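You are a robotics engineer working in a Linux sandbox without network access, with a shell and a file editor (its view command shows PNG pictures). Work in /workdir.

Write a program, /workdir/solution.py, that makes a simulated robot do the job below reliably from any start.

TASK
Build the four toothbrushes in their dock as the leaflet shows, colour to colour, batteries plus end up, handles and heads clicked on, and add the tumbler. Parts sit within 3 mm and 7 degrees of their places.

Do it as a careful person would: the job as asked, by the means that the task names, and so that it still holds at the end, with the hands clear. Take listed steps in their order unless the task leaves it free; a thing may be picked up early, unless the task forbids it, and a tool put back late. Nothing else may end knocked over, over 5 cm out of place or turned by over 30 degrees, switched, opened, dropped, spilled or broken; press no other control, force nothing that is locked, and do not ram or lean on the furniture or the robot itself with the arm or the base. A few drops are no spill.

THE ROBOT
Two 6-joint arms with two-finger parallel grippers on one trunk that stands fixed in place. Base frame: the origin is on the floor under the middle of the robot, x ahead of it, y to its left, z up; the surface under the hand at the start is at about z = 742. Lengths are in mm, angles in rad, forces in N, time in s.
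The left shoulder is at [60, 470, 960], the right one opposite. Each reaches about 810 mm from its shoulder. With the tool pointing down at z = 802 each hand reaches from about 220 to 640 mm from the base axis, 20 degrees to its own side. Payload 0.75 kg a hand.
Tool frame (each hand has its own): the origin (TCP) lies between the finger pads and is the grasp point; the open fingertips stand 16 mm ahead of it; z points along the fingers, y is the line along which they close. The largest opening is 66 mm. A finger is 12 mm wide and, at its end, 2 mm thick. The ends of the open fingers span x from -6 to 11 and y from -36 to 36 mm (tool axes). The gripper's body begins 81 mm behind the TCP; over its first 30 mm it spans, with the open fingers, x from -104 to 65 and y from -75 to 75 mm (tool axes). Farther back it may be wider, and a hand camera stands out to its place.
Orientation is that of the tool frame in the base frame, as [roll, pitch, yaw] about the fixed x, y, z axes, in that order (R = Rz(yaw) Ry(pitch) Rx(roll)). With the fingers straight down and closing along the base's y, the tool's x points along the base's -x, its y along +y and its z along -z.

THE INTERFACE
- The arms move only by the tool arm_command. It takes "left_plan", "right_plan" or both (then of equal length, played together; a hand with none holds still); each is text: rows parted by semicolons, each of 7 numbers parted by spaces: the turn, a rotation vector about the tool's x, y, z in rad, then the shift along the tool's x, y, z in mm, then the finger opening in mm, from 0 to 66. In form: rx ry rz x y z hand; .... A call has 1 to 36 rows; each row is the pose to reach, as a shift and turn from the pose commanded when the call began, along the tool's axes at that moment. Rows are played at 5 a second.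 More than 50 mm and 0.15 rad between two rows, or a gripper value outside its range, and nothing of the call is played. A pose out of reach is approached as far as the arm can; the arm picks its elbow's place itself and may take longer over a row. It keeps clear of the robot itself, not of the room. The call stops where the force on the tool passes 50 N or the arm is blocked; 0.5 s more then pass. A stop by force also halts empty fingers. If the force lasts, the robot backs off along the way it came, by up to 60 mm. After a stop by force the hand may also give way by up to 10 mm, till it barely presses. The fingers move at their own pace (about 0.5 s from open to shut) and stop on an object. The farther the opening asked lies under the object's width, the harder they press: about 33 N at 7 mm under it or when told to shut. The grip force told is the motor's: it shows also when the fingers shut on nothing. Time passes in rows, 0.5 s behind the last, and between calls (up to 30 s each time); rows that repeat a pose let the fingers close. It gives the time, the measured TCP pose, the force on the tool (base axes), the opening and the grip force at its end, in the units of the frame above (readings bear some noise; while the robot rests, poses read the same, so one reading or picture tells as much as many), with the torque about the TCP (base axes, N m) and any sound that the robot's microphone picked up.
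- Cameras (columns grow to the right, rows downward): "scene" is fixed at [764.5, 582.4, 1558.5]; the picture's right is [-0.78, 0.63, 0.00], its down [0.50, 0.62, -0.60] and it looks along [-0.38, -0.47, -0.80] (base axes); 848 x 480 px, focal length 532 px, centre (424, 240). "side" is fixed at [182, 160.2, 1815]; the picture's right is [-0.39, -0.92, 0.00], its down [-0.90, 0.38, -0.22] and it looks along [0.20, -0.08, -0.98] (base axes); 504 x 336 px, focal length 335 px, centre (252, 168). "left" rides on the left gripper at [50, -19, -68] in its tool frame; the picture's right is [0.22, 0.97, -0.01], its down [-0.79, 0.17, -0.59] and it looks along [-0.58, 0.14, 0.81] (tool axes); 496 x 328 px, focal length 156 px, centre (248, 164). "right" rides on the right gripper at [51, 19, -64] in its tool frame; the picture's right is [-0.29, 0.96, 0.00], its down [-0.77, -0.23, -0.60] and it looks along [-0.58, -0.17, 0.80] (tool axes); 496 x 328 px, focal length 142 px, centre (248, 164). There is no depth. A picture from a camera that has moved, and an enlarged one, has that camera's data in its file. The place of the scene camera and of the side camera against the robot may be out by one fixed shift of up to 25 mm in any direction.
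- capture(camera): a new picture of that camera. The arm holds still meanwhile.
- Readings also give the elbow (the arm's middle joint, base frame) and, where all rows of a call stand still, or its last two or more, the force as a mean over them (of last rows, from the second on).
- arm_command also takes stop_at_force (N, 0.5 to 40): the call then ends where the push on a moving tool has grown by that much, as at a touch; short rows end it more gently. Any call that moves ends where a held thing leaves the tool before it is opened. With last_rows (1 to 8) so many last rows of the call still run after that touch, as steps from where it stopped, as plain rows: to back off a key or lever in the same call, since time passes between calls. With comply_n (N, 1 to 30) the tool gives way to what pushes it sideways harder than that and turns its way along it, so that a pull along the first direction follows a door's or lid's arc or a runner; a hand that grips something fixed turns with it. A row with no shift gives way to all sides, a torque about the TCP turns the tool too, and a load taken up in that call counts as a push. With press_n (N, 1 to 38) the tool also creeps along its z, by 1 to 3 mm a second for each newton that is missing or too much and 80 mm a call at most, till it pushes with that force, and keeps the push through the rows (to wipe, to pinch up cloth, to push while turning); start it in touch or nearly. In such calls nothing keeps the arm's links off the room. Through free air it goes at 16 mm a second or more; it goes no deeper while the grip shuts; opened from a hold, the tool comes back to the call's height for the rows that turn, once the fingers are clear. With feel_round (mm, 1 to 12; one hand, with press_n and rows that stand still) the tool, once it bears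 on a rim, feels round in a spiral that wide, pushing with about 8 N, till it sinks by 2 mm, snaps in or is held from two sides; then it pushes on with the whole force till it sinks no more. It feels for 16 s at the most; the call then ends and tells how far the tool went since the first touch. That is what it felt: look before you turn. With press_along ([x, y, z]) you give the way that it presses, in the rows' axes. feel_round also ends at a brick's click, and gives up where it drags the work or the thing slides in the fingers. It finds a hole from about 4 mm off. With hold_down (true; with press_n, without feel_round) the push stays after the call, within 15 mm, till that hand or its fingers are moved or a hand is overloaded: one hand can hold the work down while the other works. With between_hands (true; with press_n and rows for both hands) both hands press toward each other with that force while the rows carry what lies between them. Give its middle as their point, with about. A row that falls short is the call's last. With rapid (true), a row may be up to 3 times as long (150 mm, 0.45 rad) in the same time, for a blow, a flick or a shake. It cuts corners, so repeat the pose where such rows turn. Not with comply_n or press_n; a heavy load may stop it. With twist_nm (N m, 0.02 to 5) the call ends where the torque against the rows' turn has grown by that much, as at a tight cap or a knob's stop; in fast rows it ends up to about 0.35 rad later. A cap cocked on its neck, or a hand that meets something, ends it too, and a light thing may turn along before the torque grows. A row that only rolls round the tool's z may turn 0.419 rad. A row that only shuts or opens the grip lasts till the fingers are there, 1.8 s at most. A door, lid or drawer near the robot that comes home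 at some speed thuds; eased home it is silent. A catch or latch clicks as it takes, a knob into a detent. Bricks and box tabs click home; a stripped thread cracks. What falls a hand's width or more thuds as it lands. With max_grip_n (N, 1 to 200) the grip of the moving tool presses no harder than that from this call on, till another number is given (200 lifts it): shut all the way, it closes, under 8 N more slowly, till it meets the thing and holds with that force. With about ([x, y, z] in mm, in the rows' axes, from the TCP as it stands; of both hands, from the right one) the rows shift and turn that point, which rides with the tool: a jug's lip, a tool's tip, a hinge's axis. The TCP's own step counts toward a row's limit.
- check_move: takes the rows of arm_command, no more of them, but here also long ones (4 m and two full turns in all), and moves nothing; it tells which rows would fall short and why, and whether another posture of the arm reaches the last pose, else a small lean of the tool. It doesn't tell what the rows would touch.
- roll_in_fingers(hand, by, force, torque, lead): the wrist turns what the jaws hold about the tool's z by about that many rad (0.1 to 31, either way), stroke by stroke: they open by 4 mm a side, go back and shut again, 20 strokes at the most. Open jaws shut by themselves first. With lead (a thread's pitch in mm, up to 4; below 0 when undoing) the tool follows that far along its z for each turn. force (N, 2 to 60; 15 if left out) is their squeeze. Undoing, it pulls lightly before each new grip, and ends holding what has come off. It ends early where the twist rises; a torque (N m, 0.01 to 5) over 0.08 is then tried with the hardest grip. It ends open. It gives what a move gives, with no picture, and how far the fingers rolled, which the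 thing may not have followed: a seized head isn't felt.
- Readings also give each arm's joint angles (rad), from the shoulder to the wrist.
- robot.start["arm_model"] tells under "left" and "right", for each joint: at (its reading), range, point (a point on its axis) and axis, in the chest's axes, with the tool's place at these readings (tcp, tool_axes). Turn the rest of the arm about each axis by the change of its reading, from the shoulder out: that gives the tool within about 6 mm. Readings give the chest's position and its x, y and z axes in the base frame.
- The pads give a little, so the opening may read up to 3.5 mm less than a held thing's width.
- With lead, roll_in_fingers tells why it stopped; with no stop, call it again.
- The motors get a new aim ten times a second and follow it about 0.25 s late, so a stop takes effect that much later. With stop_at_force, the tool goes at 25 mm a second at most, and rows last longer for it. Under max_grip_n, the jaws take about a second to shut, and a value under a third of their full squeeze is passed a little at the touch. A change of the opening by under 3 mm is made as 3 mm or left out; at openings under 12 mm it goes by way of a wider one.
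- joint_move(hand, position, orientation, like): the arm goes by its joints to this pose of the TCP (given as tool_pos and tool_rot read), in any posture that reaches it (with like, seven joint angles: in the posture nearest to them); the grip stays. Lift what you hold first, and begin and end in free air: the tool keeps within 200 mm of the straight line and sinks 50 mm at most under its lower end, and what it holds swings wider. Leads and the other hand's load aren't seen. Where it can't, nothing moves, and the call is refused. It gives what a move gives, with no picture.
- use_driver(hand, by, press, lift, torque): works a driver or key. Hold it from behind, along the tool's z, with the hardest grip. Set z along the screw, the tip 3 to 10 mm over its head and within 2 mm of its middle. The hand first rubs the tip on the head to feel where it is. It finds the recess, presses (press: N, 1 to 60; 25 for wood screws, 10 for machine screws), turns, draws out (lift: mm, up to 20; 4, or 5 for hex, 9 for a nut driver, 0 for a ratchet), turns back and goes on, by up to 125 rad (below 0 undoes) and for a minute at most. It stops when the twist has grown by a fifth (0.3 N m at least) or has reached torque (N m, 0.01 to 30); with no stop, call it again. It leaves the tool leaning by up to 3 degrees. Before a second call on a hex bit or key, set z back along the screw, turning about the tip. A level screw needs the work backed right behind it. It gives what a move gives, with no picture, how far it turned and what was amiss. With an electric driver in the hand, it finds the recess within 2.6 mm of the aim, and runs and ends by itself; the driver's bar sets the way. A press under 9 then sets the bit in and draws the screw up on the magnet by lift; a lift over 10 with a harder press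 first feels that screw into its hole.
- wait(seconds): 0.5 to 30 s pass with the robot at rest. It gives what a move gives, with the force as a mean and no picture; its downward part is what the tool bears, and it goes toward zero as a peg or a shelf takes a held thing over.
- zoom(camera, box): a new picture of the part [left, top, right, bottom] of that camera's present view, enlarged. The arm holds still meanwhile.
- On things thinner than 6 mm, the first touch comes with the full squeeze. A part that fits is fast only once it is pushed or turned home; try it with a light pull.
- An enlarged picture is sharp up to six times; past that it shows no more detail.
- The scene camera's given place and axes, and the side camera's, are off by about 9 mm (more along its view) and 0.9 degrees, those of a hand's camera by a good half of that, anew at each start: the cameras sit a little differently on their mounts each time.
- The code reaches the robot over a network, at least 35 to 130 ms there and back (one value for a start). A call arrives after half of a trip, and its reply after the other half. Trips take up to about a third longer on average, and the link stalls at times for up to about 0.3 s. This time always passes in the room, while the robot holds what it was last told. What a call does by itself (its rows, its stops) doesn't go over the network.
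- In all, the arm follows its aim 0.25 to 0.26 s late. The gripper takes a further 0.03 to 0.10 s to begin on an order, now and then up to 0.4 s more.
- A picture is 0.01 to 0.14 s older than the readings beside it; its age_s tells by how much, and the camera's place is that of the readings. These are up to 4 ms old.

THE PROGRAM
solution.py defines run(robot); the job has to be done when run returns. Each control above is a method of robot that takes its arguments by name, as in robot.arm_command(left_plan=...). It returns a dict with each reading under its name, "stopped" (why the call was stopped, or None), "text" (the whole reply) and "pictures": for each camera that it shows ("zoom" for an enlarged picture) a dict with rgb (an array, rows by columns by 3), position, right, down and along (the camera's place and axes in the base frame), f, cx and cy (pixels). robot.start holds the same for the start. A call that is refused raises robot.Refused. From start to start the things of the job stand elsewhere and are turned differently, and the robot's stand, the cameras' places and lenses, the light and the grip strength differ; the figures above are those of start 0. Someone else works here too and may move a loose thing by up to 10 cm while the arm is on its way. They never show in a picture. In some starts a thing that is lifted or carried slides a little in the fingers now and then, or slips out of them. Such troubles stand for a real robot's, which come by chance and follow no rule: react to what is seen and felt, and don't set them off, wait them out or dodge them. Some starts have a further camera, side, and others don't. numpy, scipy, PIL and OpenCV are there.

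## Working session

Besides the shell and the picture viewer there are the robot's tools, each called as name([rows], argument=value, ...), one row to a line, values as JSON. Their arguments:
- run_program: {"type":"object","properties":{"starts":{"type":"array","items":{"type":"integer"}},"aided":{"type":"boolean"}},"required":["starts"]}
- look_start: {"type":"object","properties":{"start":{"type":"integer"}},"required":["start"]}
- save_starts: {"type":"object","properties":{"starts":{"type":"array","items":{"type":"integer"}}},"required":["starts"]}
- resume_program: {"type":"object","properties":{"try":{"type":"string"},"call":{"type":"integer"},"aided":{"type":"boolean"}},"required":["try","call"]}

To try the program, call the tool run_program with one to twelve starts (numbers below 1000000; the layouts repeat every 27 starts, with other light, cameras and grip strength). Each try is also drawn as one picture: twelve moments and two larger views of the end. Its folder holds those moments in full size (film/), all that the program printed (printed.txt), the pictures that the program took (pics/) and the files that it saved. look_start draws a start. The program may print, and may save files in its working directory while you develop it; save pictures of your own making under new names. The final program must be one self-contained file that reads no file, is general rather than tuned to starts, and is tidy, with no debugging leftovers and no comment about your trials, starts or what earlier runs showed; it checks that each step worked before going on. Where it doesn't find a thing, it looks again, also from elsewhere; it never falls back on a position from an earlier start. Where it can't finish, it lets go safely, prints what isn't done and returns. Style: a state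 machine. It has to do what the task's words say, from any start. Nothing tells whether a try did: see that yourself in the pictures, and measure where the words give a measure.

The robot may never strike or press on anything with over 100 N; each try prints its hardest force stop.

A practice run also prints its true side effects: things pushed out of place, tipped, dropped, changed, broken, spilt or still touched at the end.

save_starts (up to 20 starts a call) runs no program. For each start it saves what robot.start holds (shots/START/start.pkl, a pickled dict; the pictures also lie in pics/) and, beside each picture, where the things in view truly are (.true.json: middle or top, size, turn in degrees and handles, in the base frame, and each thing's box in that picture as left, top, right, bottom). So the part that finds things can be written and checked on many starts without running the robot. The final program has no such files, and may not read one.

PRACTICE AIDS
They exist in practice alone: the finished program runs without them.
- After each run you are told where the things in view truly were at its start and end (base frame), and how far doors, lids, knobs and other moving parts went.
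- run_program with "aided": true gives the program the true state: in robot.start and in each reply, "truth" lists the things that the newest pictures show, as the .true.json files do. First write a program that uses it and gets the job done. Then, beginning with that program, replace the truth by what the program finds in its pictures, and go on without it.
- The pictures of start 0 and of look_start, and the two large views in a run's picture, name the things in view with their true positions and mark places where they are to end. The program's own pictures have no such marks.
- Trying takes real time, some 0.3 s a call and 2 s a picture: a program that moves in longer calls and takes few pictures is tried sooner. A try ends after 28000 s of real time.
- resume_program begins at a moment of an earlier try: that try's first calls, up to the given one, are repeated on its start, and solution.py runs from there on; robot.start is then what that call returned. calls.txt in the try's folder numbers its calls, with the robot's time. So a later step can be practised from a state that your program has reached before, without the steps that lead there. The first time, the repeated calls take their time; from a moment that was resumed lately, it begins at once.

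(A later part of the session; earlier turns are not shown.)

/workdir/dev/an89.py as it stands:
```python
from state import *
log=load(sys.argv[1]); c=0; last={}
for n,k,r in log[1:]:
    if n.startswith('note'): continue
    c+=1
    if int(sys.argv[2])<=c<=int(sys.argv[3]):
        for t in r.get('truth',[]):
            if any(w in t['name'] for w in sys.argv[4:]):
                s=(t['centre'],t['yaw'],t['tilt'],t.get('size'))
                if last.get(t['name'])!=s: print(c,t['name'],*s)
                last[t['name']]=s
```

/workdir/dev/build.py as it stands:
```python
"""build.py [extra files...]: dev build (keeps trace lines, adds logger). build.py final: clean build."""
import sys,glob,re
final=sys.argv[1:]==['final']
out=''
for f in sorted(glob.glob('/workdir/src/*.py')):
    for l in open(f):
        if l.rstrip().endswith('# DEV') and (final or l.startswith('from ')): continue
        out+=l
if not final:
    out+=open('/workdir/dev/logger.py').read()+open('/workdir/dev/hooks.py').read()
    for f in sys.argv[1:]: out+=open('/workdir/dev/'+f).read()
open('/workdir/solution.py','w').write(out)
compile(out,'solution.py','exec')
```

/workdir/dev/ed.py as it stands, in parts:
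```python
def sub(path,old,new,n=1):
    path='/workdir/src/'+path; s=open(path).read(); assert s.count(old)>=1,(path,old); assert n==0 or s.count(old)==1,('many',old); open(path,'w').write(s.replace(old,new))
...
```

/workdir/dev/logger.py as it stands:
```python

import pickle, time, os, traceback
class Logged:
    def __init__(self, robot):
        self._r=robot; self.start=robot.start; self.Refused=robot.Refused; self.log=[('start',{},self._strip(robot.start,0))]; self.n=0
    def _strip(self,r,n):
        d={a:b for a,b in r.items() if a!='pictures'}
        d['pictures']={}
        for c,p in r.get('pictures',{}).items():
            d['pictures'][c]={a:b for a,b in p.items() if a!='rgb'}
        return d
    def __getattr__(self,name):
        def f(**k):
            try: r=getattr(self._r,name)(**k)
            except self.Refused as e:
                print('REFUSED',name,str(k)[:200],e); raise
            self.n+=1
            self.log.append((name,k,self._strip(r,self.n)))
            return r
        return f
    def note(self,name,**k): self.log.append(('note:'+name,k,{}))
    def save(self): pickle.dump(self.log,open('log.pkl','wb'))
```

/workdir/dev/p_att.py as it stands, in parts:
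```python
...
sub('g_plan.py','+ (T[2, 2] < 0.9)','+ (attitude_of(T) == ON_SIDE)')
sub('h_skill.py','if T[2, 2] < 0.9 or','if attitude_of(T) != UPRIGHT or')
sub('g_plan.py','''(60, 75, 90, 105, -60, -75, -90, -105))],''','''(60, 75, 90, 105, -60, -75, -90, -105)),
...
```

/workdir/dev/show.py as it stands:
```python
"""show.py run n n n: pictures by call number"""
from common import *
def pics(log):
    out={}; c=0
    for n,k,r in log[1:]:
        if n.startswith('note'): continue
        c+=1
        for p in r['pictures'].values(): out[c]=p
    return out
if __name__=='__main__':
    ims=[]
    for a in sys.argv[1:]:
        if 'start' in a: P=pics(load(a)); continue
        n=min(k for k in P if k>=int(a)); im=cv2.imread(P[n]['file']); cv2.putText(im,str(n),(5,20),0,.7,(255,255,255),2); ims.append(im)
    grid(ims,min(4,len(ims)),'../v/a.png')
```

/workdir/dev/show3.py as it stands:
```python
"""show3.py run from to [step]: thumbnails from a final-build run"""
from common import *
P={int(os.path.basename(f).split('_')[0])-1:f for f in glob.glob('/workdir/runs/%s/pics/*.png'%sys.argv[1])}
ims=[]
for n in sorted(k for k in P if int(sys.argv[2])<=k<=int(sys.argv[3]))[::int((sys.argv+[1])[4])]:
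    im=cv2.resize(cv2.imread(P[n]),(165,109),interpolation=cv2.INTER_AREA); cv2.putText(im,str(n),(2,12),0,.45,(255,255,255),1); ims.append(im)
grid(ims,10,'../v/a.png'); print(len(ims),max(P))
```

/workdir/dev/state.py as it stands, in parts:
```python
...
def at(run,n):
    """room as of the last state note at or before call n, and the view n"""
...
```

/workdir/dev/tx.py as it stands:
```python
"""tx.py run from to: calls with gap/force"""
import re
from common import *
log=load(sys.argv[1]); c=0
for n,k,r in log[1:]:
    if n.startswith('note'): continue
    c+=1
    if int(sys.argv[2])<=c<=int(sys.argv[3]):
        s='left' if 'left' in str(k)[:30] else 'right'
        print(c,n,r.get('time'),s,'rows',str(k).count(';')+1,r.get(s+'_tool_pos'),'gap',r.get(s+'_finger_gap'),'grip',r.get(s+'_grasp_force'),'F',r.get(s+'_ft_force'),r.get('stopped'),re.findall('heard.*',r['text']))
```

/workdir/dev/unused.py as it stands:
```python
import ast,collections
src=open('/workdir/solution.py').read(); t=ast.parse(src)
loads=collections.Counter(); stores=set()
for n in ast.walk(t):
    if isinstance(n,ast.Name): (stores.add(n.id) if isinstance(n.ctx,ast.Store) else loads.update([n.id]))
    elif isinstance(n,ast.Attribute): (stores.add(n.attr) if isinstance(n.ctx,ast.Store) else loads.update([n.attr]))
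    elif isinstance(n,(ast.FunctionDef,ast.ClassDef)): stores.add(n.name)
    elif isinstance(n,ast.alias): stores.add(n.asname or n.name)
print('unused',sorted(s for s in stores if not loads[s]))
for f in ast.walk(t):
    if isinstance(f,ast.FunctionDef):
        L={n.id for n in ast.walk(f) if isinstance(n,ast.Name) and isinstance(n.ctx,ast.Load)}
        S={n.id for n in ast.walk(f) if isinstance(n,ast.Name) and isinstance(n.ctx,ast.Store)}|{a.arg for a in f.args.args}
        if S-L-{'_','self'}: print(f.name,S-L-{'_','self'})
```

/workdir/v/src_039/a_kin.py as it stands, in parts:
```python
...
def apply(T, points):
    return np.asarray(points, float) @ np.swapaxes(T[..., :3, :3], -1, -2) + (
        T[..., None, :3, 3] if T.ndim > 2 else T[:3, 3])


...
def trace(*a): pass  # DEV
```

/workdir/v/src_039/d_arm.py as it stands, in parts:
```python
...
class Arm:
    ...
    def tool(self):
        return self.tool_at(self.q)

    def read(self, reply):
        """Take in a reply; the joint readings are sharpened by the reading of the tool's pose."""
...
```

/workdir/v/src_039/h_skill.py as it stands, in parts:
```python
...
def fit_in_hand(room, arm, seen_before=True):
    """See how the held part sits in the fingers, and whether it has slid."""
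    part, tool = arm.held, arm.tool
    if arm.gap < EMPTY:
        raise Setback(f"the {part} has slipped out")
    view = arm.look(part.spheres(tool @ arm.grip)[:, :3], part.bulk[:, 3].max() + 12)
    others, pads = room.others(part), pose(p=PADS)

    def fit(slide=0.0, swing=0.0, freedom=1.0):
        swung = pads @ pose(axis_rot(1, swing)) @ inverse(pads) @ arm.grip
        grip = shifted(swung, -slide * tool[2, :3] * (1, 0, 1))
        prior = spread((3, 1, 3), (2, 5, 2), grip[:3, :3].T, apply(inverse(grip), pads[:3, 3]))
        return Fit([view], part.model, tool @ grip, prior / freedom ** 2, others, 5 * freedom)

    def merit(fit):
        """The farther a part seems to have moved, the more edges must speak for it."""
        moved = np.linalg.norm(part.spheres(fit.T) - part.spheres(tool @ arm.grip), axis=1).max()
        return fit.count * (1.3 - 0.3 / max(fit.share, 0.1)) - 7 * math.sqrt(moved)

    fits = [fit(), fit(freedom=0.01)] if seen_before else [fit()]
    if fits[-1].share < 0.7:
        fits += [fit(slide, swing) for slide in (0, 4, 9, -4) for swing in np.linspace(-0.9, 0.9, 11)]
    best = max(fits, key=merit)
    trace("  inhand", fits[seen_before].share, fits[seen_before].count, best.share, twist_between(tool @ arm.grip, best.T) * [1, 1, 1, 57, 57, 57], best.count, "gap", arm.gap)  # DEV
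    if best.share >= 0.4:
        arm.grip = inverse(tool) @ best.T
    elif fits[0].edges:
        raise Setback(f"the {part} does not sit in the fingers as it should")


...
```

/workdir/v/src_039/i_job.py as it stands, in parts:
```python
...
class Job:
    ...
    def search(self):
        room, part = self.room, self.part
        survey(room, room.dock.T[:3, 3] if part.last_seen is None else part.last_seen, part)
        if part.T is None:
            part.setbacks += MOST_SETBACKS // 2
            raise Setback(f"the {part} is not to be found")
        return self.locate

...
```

```bash
cd /workdir && awk '/STATE take green head/{f=1} f{print} /STATE verify green head/{if(f) exit}' runs/040_start52/trace.txt | cut -c1-130 | head -110
```

```text
[652] STATE take green head
[652] plan green head end 0 side 1 grip (0, 0) lateral -0.00 cost 7.80 6.76 direct 7.80
[655]   close green head 0.99 191 0.98 [-0.32 -0.26  1.16] -110.64
[657]   settle 0 [-0.14  0.53 -0.25]
[660]   shut 13.00 15.39
[663]   rack 1147 0.04
[664]   inhand 0.98 128 0.98 [ 0.65 -0.37  1.46 -3.36  0.23 -1.86] 128 gap 13.00
[664] STATE seat green head
[664]   carry 0.90
[667]   inhand 0.98 118 0.98 [-0.01 -0.   -0.   -0.    0.01  0.  ] 118 gap 13.00
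[669]   inhand 0.99 101 0.99 [-0.01  0.   -0.    0.    0.01  0.  ] 101 gap 13.00
[670]   dock 0.77 226 [-0.15 -0.21  0.31]
[670]   host 0.85 98 [0.14 0.12]
[674]   settle 3 [-0.35 -0.12  0.11]
[675]   enter 0 [ 0.19  0.72 -2.03] [5.1 8.1 3.1]
[676]   push 4 [ 0.71  1.02 14.29] [6.9 8.5 6.3] 0
[677]   push 8 [ 0.46 -0.12 13.66] [1.5 0.8 5. ] 0
[680]   inhand 1.00 108 1.00 [ 0.01  0.01 -0.    0.01 -0.   -0.  ] 108 gap 13.00
[681]   settle 0 [ 0.07  0.78 -0.95]
[682]   enter 1 [-0.45  0.15 -2.19] [ 8.1 10.7  3.6]
[683]   push 4 [-0.74 -0.04 14.22] [6.1 9.1 6.3] 0
[684]   push 8 [-1.15 -1.16 13.04] [6.5 8.2 8. ] 0
[687]   inhand 0.98 94 0.98 [ 0.01  0.01 -0.    0.01 -0.   -0.  ] 94 gap 13.00
[692]   settle 4 [-0.5  -0.5  -1.07]
[693]   enter 2 [-1.27  0.75 -2.07] [ 8.3 10.7  3.7]
[694]   push 4 [-1.59  0.26 14.55] [4.3 7.1 3.4] 0
[695]   push 8 [-1.34  0.43 14.3 ] [3.5 5.8 6.6] 0
[696]   push 12 [-1.68 -0.59 12.73] [3.6 4.2 8.3] 0
[699]   inhand 0.95 86 1.00 [-0.17  0.63 -0.68  0.28 -0.17 -0.27] 93 gap 13.00
[704]   settle 4 [1.26 0.5  0.4 ]
[705]   enter 3 [ 2.43 -0.41  1.9 ] [7.8 9.3 6. ]
[707]   settle 1 [-0.44  0.19 -0.  ]
[708]   enter 4 [-2.08 -1.67 -2.69] [ 9.4 11.2  4. ]
[709]   push 4 [-2.17 -1.79 13.9 ] [2.3 2.8 1.6] 0
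[710]   push 8 [-2.47 -2.24 13.16] [ 0.6 -0.3  4.1] 0
[711]   push 12 [-3.03 -2.84 12.36] [-1.3 -2.4  5.9] 0
[714]   inhand 1.00 90 1.00 [-0.    0.01  0.    0.    0.    0.  ] 90 gap 13.00
[716]   settle 1 [ 0.16  0.35 -0.25]
[717]   enter 5 [ 1.62  2.03 -2.53] [ 9.  11.6  3.1]
[718]   push 4 [ 0.84  1.37 14.32] [4.9 5.2 3.6] 0
[719]   push 8 [ 0.56  0.5  12.77] [7.2 9.5 7.9] 0
[720]   push 12 [-0.52 -0.27 12.58] [-4.  -4.3  4.2] 0
[723]   inhand 0.99 90 0.99 [ 0.01  0.01  0.    0.01 -0.   -0.  ] 90 gap 13.00
[726]   settle 2 [-0.18  0.24  0.72]
[727]   enter 6 [-1.87  1.39 -2.71] [ 9.  11.1  4.2]
[728]   push 4 [-1.84  0.92 13.59] [2.1 2.9 1. ] 0
[729]   push 8 [-2.35  0.51 12.64] [6.8 8.8 8.2] 0
[730]   push 12 [-2.49  0.56 12.1 ] [4.7 5.1 8.9] 0
[733]   inhand 0.98 94 0.98 [ 0.    0.01  0.    0.   -0.   -0.  ] 94 gap 13.00
[734]   settle 0 [ 0.35 -0.11  0.46]
[735]   enter 7 [ 3.6  -1.06  1.84] [7.5 9.5 5.9]
[735] SETBACK the green head does not go in
[735] STATE recover green head
[736] STATE seat green head
[739]   see dock 0.85 404 [-0.14 -0.9  -0.62 -0.43  0.18 -0.03]
[739]   carry 0.87
[741]   inhand 0.96 112 0.96 [ 0.02  0.01  0.    0.01 -0.01 -0.  ] 112 gap 12.80
[743]   inhand 0.93 88 0.93 [ 0.    0.01  0.    0.   -0.   -0.  ] 88 gap 12.80
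[744]   dock 0.76 213 [-0.27 -0.27  0.35]
[744]   host 0.86 98 [0.21 0.11]
[745]   settle 0 [ 0.33  0.3  -1.12]
[746]   enter 0 [ 0.39 -0.39 -2.83] [ 8.  11.2  3.9]
[747]   push 4 [ 0.25 -0.51 13.69] [4.1 4.2 3.7] 0
[748]   push 8 [-0.28 -0.95 12.79] [6.4 7.8 8. ] 0
[751]   inhand 0.92 90 0.97 [-0.05  0.63 -0.16  0.52 -0.08  0.07] 100 gap 12.80
[755]   settle 3 [-0.03 -0.39  0.24]
[756]   enter 1 [ 0.07  0.4  -3.3 ] [2.7 2.4 6.1]
[757]   push 4 [-0.54  0.64 11.76] [ 2.9  2.3 11.4] 0
[758]   push 8 [-1.85 -0.1   7.1 ] [-0.2 -1.1  8.8] 0
[760]   down [-0.27 -0.05  6.64] [6.5 8.2 2.1]
[761]   push 4.00 [-0.51 -1.01  6.84] [-0.3  0.3  1.1] 0
[762]   push 8.00 [-0.71 -1.64  6.68] [3.5 4.3 5.7] 0
[763]   push 12.00 [-1.01 -1.85  6.67] [-2.5 -3.5  5.7] 0
[764]   push 16.00 [-1.02 -2.01  6.48] [ 1.9  1.1 10. ] 0
[765]   push 20.00 [-1.2  -2.03  5.82] [-3.1 -3.5 12. ] 0
[766]   push 24.00 [-1.48 -2.38  5.38] [-0.7  0.1 16.3] 0
[767]   push 28.00 [-1.37 -2.5   4.89] [-4.5 -5.7 17.6] 0
[768]   push 32.00 [-0.97 -1.88  4.09] [ 5.7  6.8 27.7] 0
[769]   push 36.00 [-1.68 -2.66  0.21] [-1.8 -1.5 23.9] 1
[772] STATE verify green head
```

```bash
cd /workdir && awk '/STATE take tumbler/{f=1} f{print}' runs/040_start74/trace.txt | cut -c1-140 | head -70
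```

```text
[693] STATE take tumbler
[693] plan tumbler end 0 side 0 grip (0, 48) lateral -0.01 cost 3.05 2.25 direct 3.05
[697]   close tumbler 0.47 53 0.45 [-3.4   3.52 -0.33] -8.50
[699]   settle 0 [ 0.52 -0.52  0.38]
[700]   shut 53.80 55.34
[702]   inhand 0.98 60 0.98 [ 1.27 -1.61 -1.98 -0.41 -0.34  0.04] 60 gap 53.80
[702] STATE seat tumbler
[702]   carry 0.73
[705]   inhand 0.04 2 0.04 [-0.  0. -0.  0.  0. -0.] 2 gap 51.20
[705] SETBACK the tumbler does not sit in the fingers as it should
[705] STATE recover tumbler
[705] STATE seat tumbler
[707]   see dock 0.75 189 [ 1.81  0.82 -0.14  0.01 -0.17  0.02]
[707]   carry 0.73
[709]   inhand 0.05 3 0.05 [ 0. -0.  0. -0. -0.  0.] 3 gap 51.20
[709] SETBACK the tumbler does not sit in the fingers as it should
[709] STATE recover tumbler
[709] STATE set_aside tumbler
[709] STATE stop_over tumbler
[709]   carry 0.70
[712]   inhand 0.00 0 0.00 [ 0.  0.  0.  0. -0. -0.] 0 gap 51.20
[712] SETBACK the tumbler does not sit in the fingers as it should
[712] STATE recover tumbler
[712] STATE set_aside tumbler
[712] STATE stop_over tumbler
[712]   carry 0.70
[715]   inhand 0.02 1 0.02 [-0. -0. -0. -0. -0.  0.] 1 gap 51.20
[715] SETBACK the tumbler does not sit in the fingers as it should
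[715] STATE recover tumbler
[715] STATE set_aside tumbler
[715] STATE stop_over tumbler
[715]   carry 0.71
[718]   inhand 0.00 0 0.00 [ 0. -0.  0. -0. -0. -0.] 0 gap 51.20
[718] SETBACK the tumbler does not sit in the fingers as it should
[718] STATE recover tumbler
[718] STATE put_down_here tumbler
[726] STATE choose tumbler
[726] STATE search tumbler
[731] scan 4 [463.  17. 752.] [('tumbler', 0.77), ('tumbler', 0.35), ('tumbler', 0.32), ('tumbler', 0.37), ('tumbler', 0.4), ('tumbler', 0.2
[732]   close tumbler 0.86 121 0.86 [ 0.11 -0.01  0.13] -1.88
[732] STATE locate tumbler
[734]   close tumbler 0.87 122 0.87 [-0.82 -0.52  0.14] -4.77
[735] STATE take tumbler
[735] plan tumbler end 0 side 0 grip (0, 36) lateral -0.00 cost 1.47 0.67 direct 1.47
[739]   close tumbler 0.62 77 0.62 [-0.05  3.98  0.01] 1.77
[741]   settle 0 [-0.97 -0.31 -0.66]
[742]   shut 54.10 55.34
[744]   inhand 0.88 60 0.88 [ 0.14 -3.1   1.55 -0.05 -0.07 -0.01] 60 gap 54.10
[744] STATE seat tumbler
[744]   carry 0.75
[746]   inhand 0.57 39 0.78 [-0.67  0.59 -0.36 -0.91  0.56 -0.15] 67 gap 53.10
[748]   inhand 0.82 59 0.89 [ 0.12  0.32  0.1   0.62 -0.05 -0.  ] 62 gap 53.10
[749]   dock 0.84 77 [-0.01 -0.11  0.22]
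[750]   settle 0 [ 0.16 -0.56  0.19]
[751]   enter 0 [ 0.4   0.24 -5.21] [ 0.7 -1.6  3. ]
[752]   down [ 0.57  0.09 -0.55] [ 0.4 -0.9  3.8]
[754] STATE verify tumbler
[757]   see dock 0.82 146 [ 1.89  0.06  0.82  0.19 -0.17  0.09]
[758]   close tumbler 0.88 107 0.88 [ 0.99  0.21 -0.2 ] -16.96
[758]   offset tumbler [   0.28   -0.97   -0.2    -0.01   -0.34 -102.25] False [ -0.5  -0.2   0.8   0.  -35. ]
[758] STATE choose tumbler
[758] STATE review tumbler
[758] STATE choose tumbler
[758] STATE verify blue head
[760]   see dock 0.91 359 [-1.02  0.07  1.66  0.1  -0.31 -0.05]
[761]   close blue head 0.98 129 0.00 [ 0.23  0.29 -0.27] 84.73
[761]   offset blue head [ 0.3  -0.21 -0.27  0.36 -0.36 -1.03] True 
[761] STATE choose blue head
[761] STATE verify purple head
[763]   see dock 0.85 548 [-1.27  0.28  0.84  0.36 -0.08 -0.11]
```

```bash
cd /workdir/dev && python show.py 040_start74 693 697 702 705 709 739 744 746; python an89.py 040_start74 685 750 tumbler; python tx.py 040_start74 698 705 | cut -c1-170
```

```text
685 rinsing tumbler [586.0, -38.0, 773.0] 101.0 0 [57.0, 56.0, 79.0]
700 rinsing tumbler [586.0, -39.0, 773.0] 101.0 0 [57.0, 56.0, 79.0]
701 rinsing tumbler [586.0, -40.0, 829.0] 100.0 0 [57.0, 56.0, 79.0]
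703 rinsing tumbler [586.0, -41.0, 835.0] 100.0 1 [57.0, 56.0, 79.0]
704 rinsing tumbler [318.0, 158.0, 865.0] 22.0 5 [57.0, 56.0, 79.0]
706 rinsing tumbler [380.0, 121.0, 883.0] -3.0 25 [57.0, 56.0, 79.0]
707 rinsing tumbler [380.0, 120.0, 883.0] -3.0 25 [57.0, 56.0, 79.0]
708 rinsing tumbler [318.0, 161.0, 865.0] 23.0 5 [57.0, 56.0, 79.0]
710 rinsing tumbler [433.0, 233.0, 848.0] 12.0 5 [57.0, 56.0, 79.0]
711 rinsing tumbler [431.0, 232.0, 814.0] 12.0 5 [57.0, 56.0, 79.0]
713 rinsing tumbler [432.0, 232.0, 848.0] 12.0 5 [57.0, 56.0, 79.0]
714 rinsing tumbler [432.0, 232.0, 814.0] 12.0 5 [57.0, 56.0, 79.0]
715 rinsing tumbler [432.0, 232.0, 813.0] 12.0 5 [57.0, 56.0, 79.0]
716 rinsing tumbler [433.0, -11.0, 850.0] 57.0 5 [57.0, 56.0, 79.0]
717 rinsing tumbler [432.0, -10.0, 814.0] 57.0 5 [57.0, 56.0, 79.0]
719 rinsing tumbler [431.0, -9.0, 804.0] 57.0 5 [57.0, 56.0, 79.0]
720 rinsing tumbler [431.0, -9.0, 797.0] 57.0 5 [57.0, 56.0, 79.0]
721 rinsing tumbler [432.0, -10.0, 788.0] 57.0 5 [57.0, 56.0, 79.0]
722 rinsing tumbler [433.0, -10.0, 781.0] 57.0 5 [57.0, 56.0, 79.0]
723 rinsing tumbler [434.0, -11.0, 774.0] 57.0 5 [57.0, 56.0, 79.0]
724 rinsing tumbler [436.0, -14.0, 774.0] 57.0 4 [57.0, 56.0, 79.0]
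725 rinsing tumbler [435.0, -17.0, 773.0] 58.0 0 [57.0, 56.0, 79.0]
742 rinsing tumbler [433.0, -18.0, 773.0] 58.0 0 [57.0, 56.0, 79.0]
743 rinsing tumbler [433.0, -18.0, 830.0] 58.0 0 [57.0, 56.0, 79.0]
745 rinsing tumbler [320.0, 165.0, 846.0] 49.0 1 [57.0, 56.0, 79.0]
747 rinsing tumbler [321.0, 163.0, 811.0] 49.0 0 [57.0, 56.0, 79.0]
750 rinsing tumbler [321.0, 163.0, 804.0] 49.0 1 [57.0, 56.0, 79.0]
698 arm_command 1011.6 left rows 4 [577.1, -40.7, 849.1] gap 65.9 grip 0.0 F [-0.2, 0.0, 1.8] None []
699 arm_command 1013.8 left rows 8 [576.7, -42.2, 805.1] gap 65.9 grip 0.0 F [-8.5, 6.4, 3.2] None []
700 arm_command 1015.6 left rows 2 [577.9, -43.1, 806.4] gap 53.8 grip 12.6 F [0.1, 1.1, 1.0] None []
701 arm_command 1017.9 left rows 8 [578.7, -43.4, 862.2] gap 53.8 grip 12.5 F [0.5, -1.0, -4.0] None []
702 zoom None left rows 1 None gap None grip None F None None []
703 joint_move 1019.0 left rows 1 [579.2, -43.8, 867.5] gap 53.8 grip 12.4 F [13.0, -11.7, -3.4] None []
704 arm_command 1024.2 left rows 23 [317.1, 163.5, 877.8] gap 51.2 grip 12.6 F [-5.8, 3.1, 0.7] None []
705 zoom None left rows 1 None gap None grip None F None None []
```

View /workdir/v/a.png

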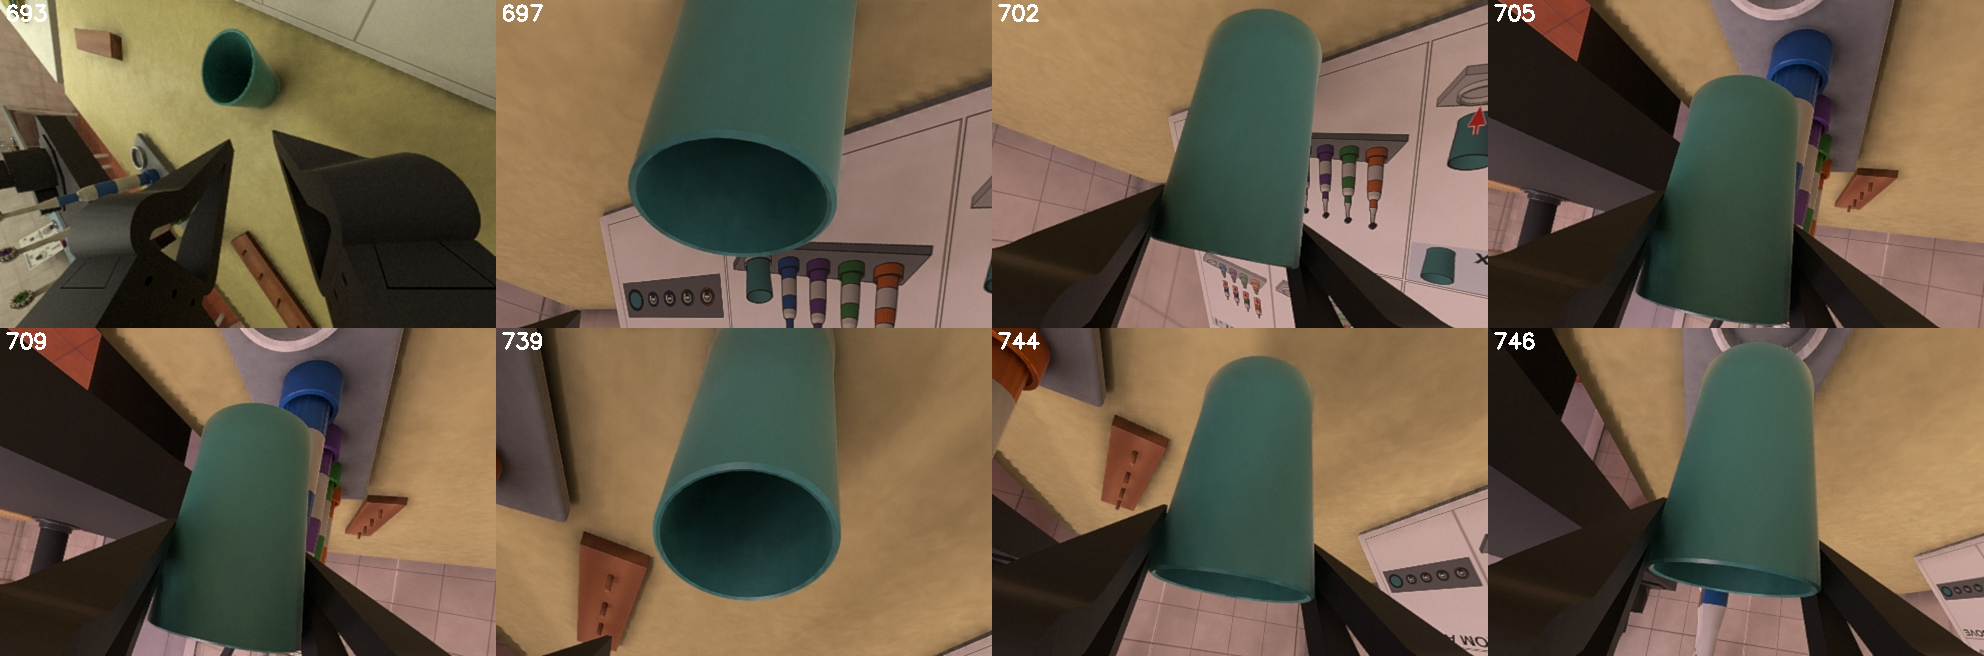

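```bash
cd /workdir/dev && cat > an99.py <<'EOF'
import glob,re,collections,numpy as np
rows=[];close=[];ent=collections.Counter();tries=collections.Counter(); H=[]
for f in sorted(glob.glob('../runs/0[1-4]*/trace.txt')):
    if int(f.split('/')[2][:3])<16: continue
    L=open(f).read().split('\n'); part=None; state=None; gaps=[]; cur=None; n=0
    for l in L:
        m=re.search(r'STATE (\w+) (.*)',l)
        if m:
            if state=='seat' and 'head' in part: tries[n]+=1
            state,part=m.groups(); n=0
        if part=='tumbler':
            if state=='take' and 'close tumbler' in l: close.append(float(l.split()[3]))
            if 'inhand' in l: gaps.append(float(l.split()[-1]))
        if part and 'head' in part and state=='seat':
            w=l.replace('[',' ').replace(']',' ').split()
            if len(w)>1 and w[1]=='enter': cur=[f.split('/')[2],int(w[2]),float(w[5]),[],False]; H.append(cur); n+=1
            elif len(w)>1 and w[1]=='push' and cur: cur[3].append((float(w[2]),float(w[5])))
            elif len(w)>1 and w[1]=='down' and cur: cur[4]=True; cur=None
    if gaps and max(gaps)-min(gaps)>0.3: print(f,gaps)
print(len(close),sorted(close)[:12]); print(sorted(tries.items()))
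for a in range(8):
    h=[x for x in H if x[1]==a]; print(a,len(h),'not begun',sum(x[2]>-1 for x in h),'in by force',collections.Counter(len(x[3]) for x in h if x[4]),'caught',sum(bool(x[3]) and not x[4] for x in h))
print(collections.Counter(x[0] for x in H if x[3] and not x[4]))
EOF
python an99.py
```

```text
../runs/016_start1/trace.txt [46.9, 46.9, 48.4, 48.4, 48.4]
../runs/016_start29/trace.txt [47.0, 46.4, 46.4]
../runs/016_start4/trace.txt [54.2, 53.2, 53.2]
../runs/017_start13/trace.txt [52.6, 52.6, 52.1, 52.1, 52.1]
../runs/017_start34/trace.txt [51.6, 51.6, 51.6, 51.6, 51.6, 51.6, 51.6, 51.6, 51.6, 51.6, 51.6, 51.6, 51.2, 51.2, 51.2, 51.2, 51.2, 51.2, 51.2, 51.2, 51.2, 51.2, 51.2, 51.2, 50.8, 50.8, 50.8, 50.8, 50.8, 50.8, 50.8, 50.8, 50.8, 50.8, 50.8, 50.8]
../runs/017_start40/trace.txt [52.4, 52.4, 52.8, 52.8, 52.8]
../runs/019_start63/trace.txt [48.7, 47.7, 47.7]
../runs/019_start66/trace.txt [55.4, 54.8, 54.8]
../runs/019_start67/trace.txt [52.5, 52.5, 52.1, 52.1, 52.1]
../runs/024_start14/trace.txt [53.2, 52.6, 52.6]
../runs/025_start22/trace.txt [47.1, 47.1, 47.6, 47.6, 47.6]
../runs/026_start14/trace.txt [52.6, 51.8, 51.8]
../runs/026_start22/trace.txt [47.6, 46.8, 47.6, 46.5, 46.5]
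../runs/026_start29/trace.txt [47.4, 47.0, 47.0]
../runs/032_start22/trace.txt [47.6, 47.6, 47.3, 47.3, 47.3]
../runs/035_start94/trace.txt [53.6, 53.6, 52.1, 52.1, 52.1]
../runs/038_start22/trace.txt [46.8, 46.8, 47.3, 46.0, 46.0]
../runs/038_start71/trace.txt [55.9, 55.3, 55.3]
../runs/038_start94/trace.txt [52.1, 52.1, 51.3, 51.3, 51.3]
../runs/040_start74/trace.txt [53.8, 51.2, 51.2, 51.2, 51.2, 51.2, 54.1, 53.1, 53.1]
102 [0.04, 0.05, 0.06, 0.47, 0.57, 0.6, 0.62, 0.62, 0.65, 0.69, 0.69, 0.7]
[(0, 3), (1, 250), (2, 29), (3, 9), (4, 3), (5, 3), (8, 1)]
0 295 not begun 6 in by force Counter({1: 165, 2: 63, 0: 22}) caught 39
1 45 not begun 2 in by force Counter({2: 11, 0: 9, 1: 9}) caught 14
2 16 not begun 2 in by force Counter({1: 4, 2: 3, 3: 2}) caught 5
3 7 not begun 2 in by force Counter({1: 2, 2: 1}) caught 2
4 4 not begun 0 in by force Counter({2: 1, 0: 1, 1: 1}) caught 1
5 1 not begun 0 in by force Counter() caught 1
6 1 not begun 0 in by force Counter() caught 1
7 1 not begun 1 in by force Counter() caught 0
Counter({'040_start52': 7, '017_start32': 4, '017_start36': 4, '018_start59': 4, '040_start73': 4, '016_start4': 3, '018_start57': 3, '019_start66': 3, '016_start0': 2, '016_start1': 2, '018_start60': 2, '018_start62': 2, '019_start63': 2, '032_start30': 2, '032_start36': 2, '035_start45': 2, '038_start36': 2, '016_start29': 1, '017_start31': 1, '017_start37': 1, '017_start39': 1, '018_start35': 1, '018_start54': 1, '018_start55': 1, '018_start58': 1, '019_start65': 1, '021_start25': 1, '024_start17': 1, '025_start35': 1, '038_start121': 1})
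```

```bash
cd /workdir/dev && cat pic2call.py show2.py; ls ../runs/039_start74/pics/*.png | wc -l; python show3.py 039_start74 312 371
```

```text
import sys,glob,os
d='/workdir/runs/'+sys.argv[1]
P=sorted({int(os.path.basename(f).split('_')[0])-1 for f in glob.glob(d+'/pics/*.png')})[1:]
L=[l.split() for l in open(d+'/calls.txt')]; C=[int(l[0]) for l in L if l[3] in('zoom','capture')]
print(len(P),len(C)); m=dict(zip(P,C))
for a in sys.argv[2:]: c=m[int(a)]; print(a,'->',c,[(l[0],l[1],l[3][0]) for l in L[c-1:c+9]])
"""show2.py run n n n: pictures by call number from a final-build run"""
from common import *
ims=[]
for a in sys.argv[1:]:
    if 'start' in a: P={int(os.path.basename(f).split('_')[0])-1:f for f in glob.glob('/workdir/runs/%s/pics/*.png'%a)}; continue
    r=[int(x) for x in a.split('-')]
    for n in sorted(k for k in P if r[0]<=k<=r[-1]):
        im=cv2.imread(P[n]); cv2.putText(im,str(n),(5,20),0,.7,(255,255,255),2); ims.append(im)
grid(ims,min(4,len(ims)),'../v/a.png')
268
19 787
```

View /workdir/v/a.png

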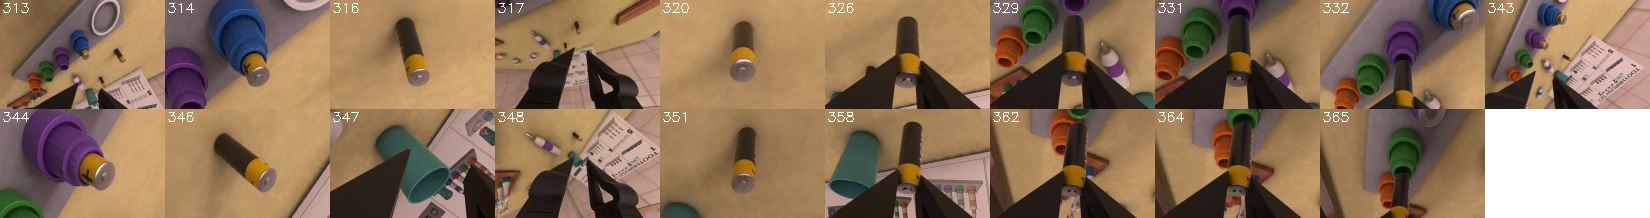

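```bash
cd /workdir/dev && python show2.py 039_start74 640-700; python - <<'EOF'
import cv2
im=cv2.imread('/workdir/v/a.png'); cv2.imwrite('/workdir/v/a.png',cv2.resize(im,None,fx=.7,fy=.7,interpolation=cv2.INTER_AREA))
EOF
```

```text
(no output)
```

View /workdir/v/a.png

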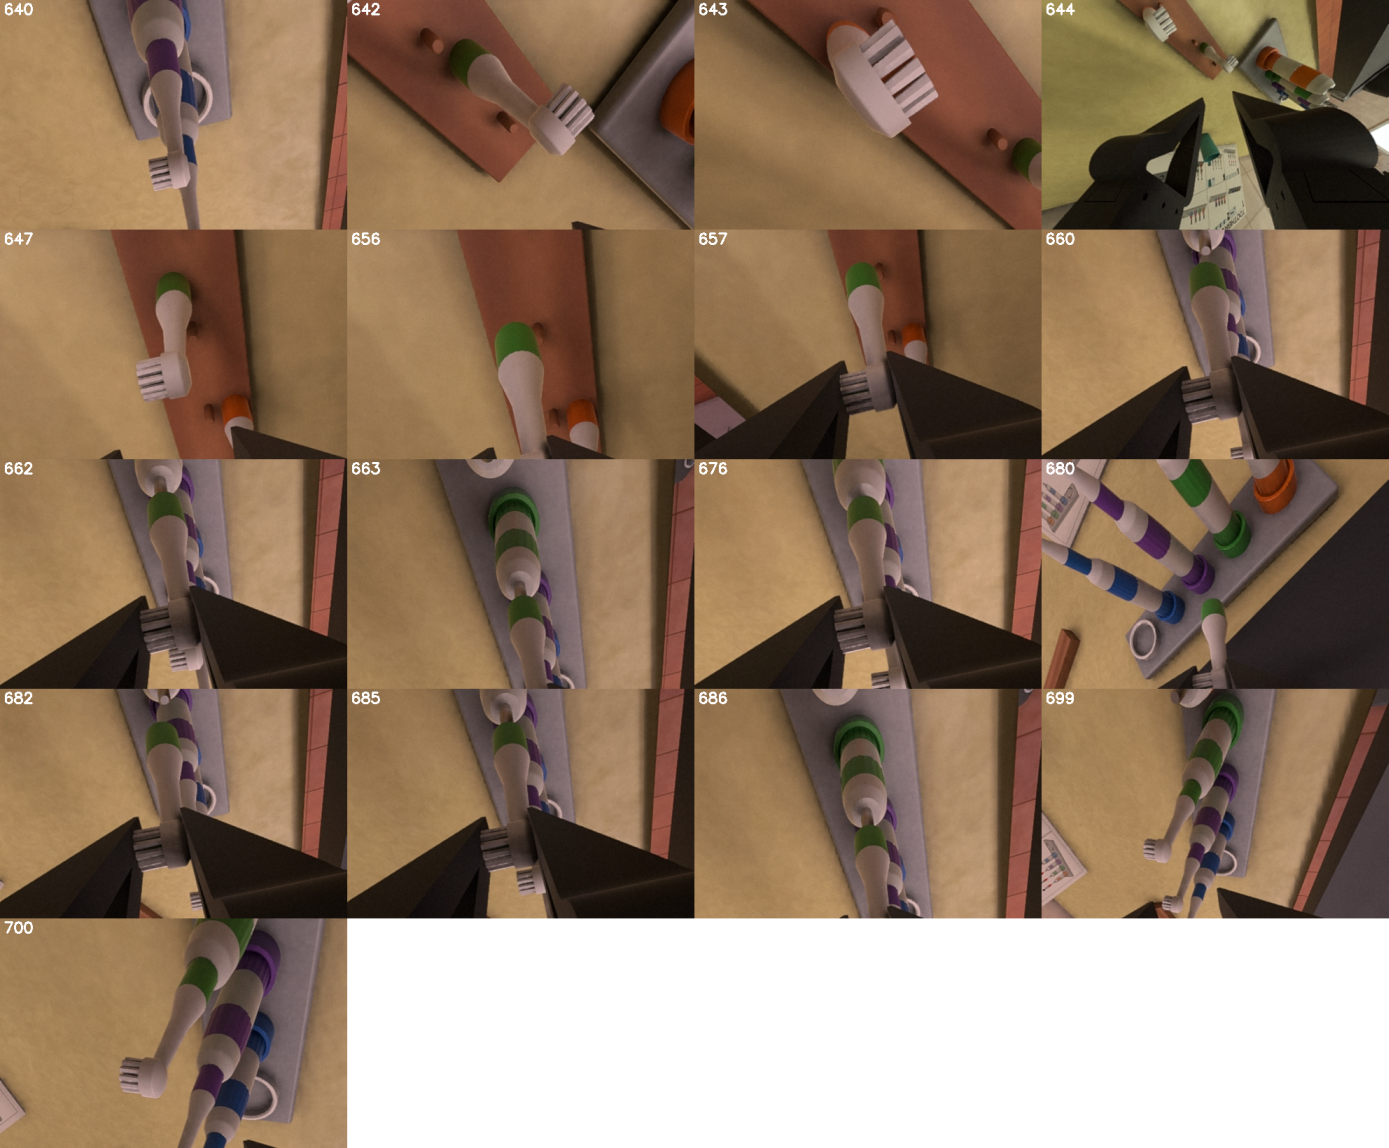

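```bash
cd /workdir/dev && cat > p_slide.py <<'EOF'
from ed import *
sub('h_skill.py','''        fits += [fit(slide, swing) for slide in (0, 4, 9, -4) for swing in np.linspace(-0.9, 0.9, 11)]
''','''        fits += [fit(slide, swing) for slide in (0, 4, 9, -4) for swing in np.linspace(-0.9, 0.9, 11)]
        if part.kind == "tumbler":  # a squeezed cone may also ride up
            fits += [fit(slide, swing) for slide in (-10, -16, -22, -28) for swing in (-0.18, 0, 0.18)]
''')
EOF
python p_slide.py; cat > an100.py <<'EOF'
from state import *
import h_skill, builtins, time
from h_skill import *
builtins.trace=h_skill.trace=lambda *a: print(*a)
np.set_printoptions(precision=2,suppress=True,linewidth=200)
for run,ns in (('040_start74',(705,709,712,715,718,746)),):
  for n in ns:
    room,view=at(run,n); arm=[a for a in room.arms if a.held][0]; arm.look=lambda *a:view
    g=arm.grip
    try: fit_in_hand(room,arm)
    except Setback as e: print(e)
    T=arm.tool@arm.grip; print(n,apply(T,[0,0,40]),np.degrees(np.arccos(T[2,2])),apply(arm.tool@g,[0,0,40]))
EOF
python an100.py
```

```text
  inhand 0.037037037037037035 2 0.851063829787234 [ 5.85 -5.57 17.56 -2.67 -3.6   0.01] 40 gap 51.2
705 [321.78 161.73 863.13] 4.509416282375303 [325.22 165.3  845.69]
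  inhand 0.05263157894736842 3 0.8936170212765957 [ 5.82 -5.69 17.53 -3.3  -3.67 -0.03] 42 gap 51.2
709 [322.67 164.69 863.8 ] 4.969904667108076 [325.88 168.11 846.41]
  inhand 0.0 0 0.8478260869565217 [ 6.36 -5.4  17.75 -3.08 -4.66  0.05] 39 gap 51.2
712 [434.86 237.28 812.08] 5.874898833741847 [438.41 239.88 794.5 ]
  inhand 0.017241379310344827 1 0.851063829787234 [ 6.2  -5.62 17.55 -3.1  -3.93  0.01] 40 gap 51.2
715 [435.59 237.36 811.6 ] 5.050727981570326 [439.46 240.31 794.2 ]
  inhand 0.0 0 0.8181818181818182 [ 5.93 -5.29 17.8  -3.01 -3.8   0.06] 36 gap 51.2
718 [438.61  -5.18 812.67] 4.786179062947918 [439.03  -0.62 795.02]
  inhand 0.5735294117647058 39 0.7790697674418605 [-0.67  0.59 -0.36 -0.91  0.56 -0.15] 67 gap 53.1
746 [325.32 168.81 844.36] 0.8432817051925167 [325.33 167.55 844.72]
```

```bash
cd /workdir && python dev/build.py final && python dev/arity.py | grep -v "eye\|top"; python dev/unused.py; awk 'length>110' solution.py; grep -n "trace\|DEV\|truth" solution.py; cp solution.py v/final_041.py; cp -r src v/src_041; sed -n 1,45p solution.py
```

```text
checked
unused ['GREEN', 'PURPLE', '_', '__init__', '__str__']
"""Builds four toothbrushes in their dock and adds the tumbler.

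The hand cameras find the dock, which also serves to measure the arms' errors and the size of
the set. Each loose part is found by fitting its shape to the edges in a picture. It is then
taken, seen again in the fingers, felt into its place, pushed home and checked from the side.
The order is the leaflet's: barrels, batteries, handles, heads, tumbler.
The states of the job are the methods of `Job`, at the end of this file.
"""

import copy
import math
import re
from collections import namedtuple
from contextlib import suppress

import cv2
import numpy as np
from scipy import ndimage
from scipy.optimize import least_squares
from scipy.spatial import ConvexHull, KDTree
from scipy.spatial.transform import Rotation

# ----------------------------------------------------------------------------
# Geometry and arm kinematics (mm, rad; poses are 4 x 4 matrices)
# ----------------------------------------------------------------------------

UP = np.array([0.0, 0.0, 1.0])
JOINTS = [0, 1, 3, 4, 5, 6]  # the third of the seven readings is no joint


def unit(v):
    v = np.asarray(v, float)
    return v / np.maximum(np.linalg.norm(v, axis=-1, keepdims=True), 1e-12)


def exp_rot(v):
    return Rotation.from_rotvec(np.array(v, float)).as_matrix()


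def log_rot(R):
    return Rotation.from_matrix(np.array(R)).as_rotvec()


def axis_rot(axis, angle):
    """Rotations about a coordinate axis (0, 1, 2), for an array of angles."""
```

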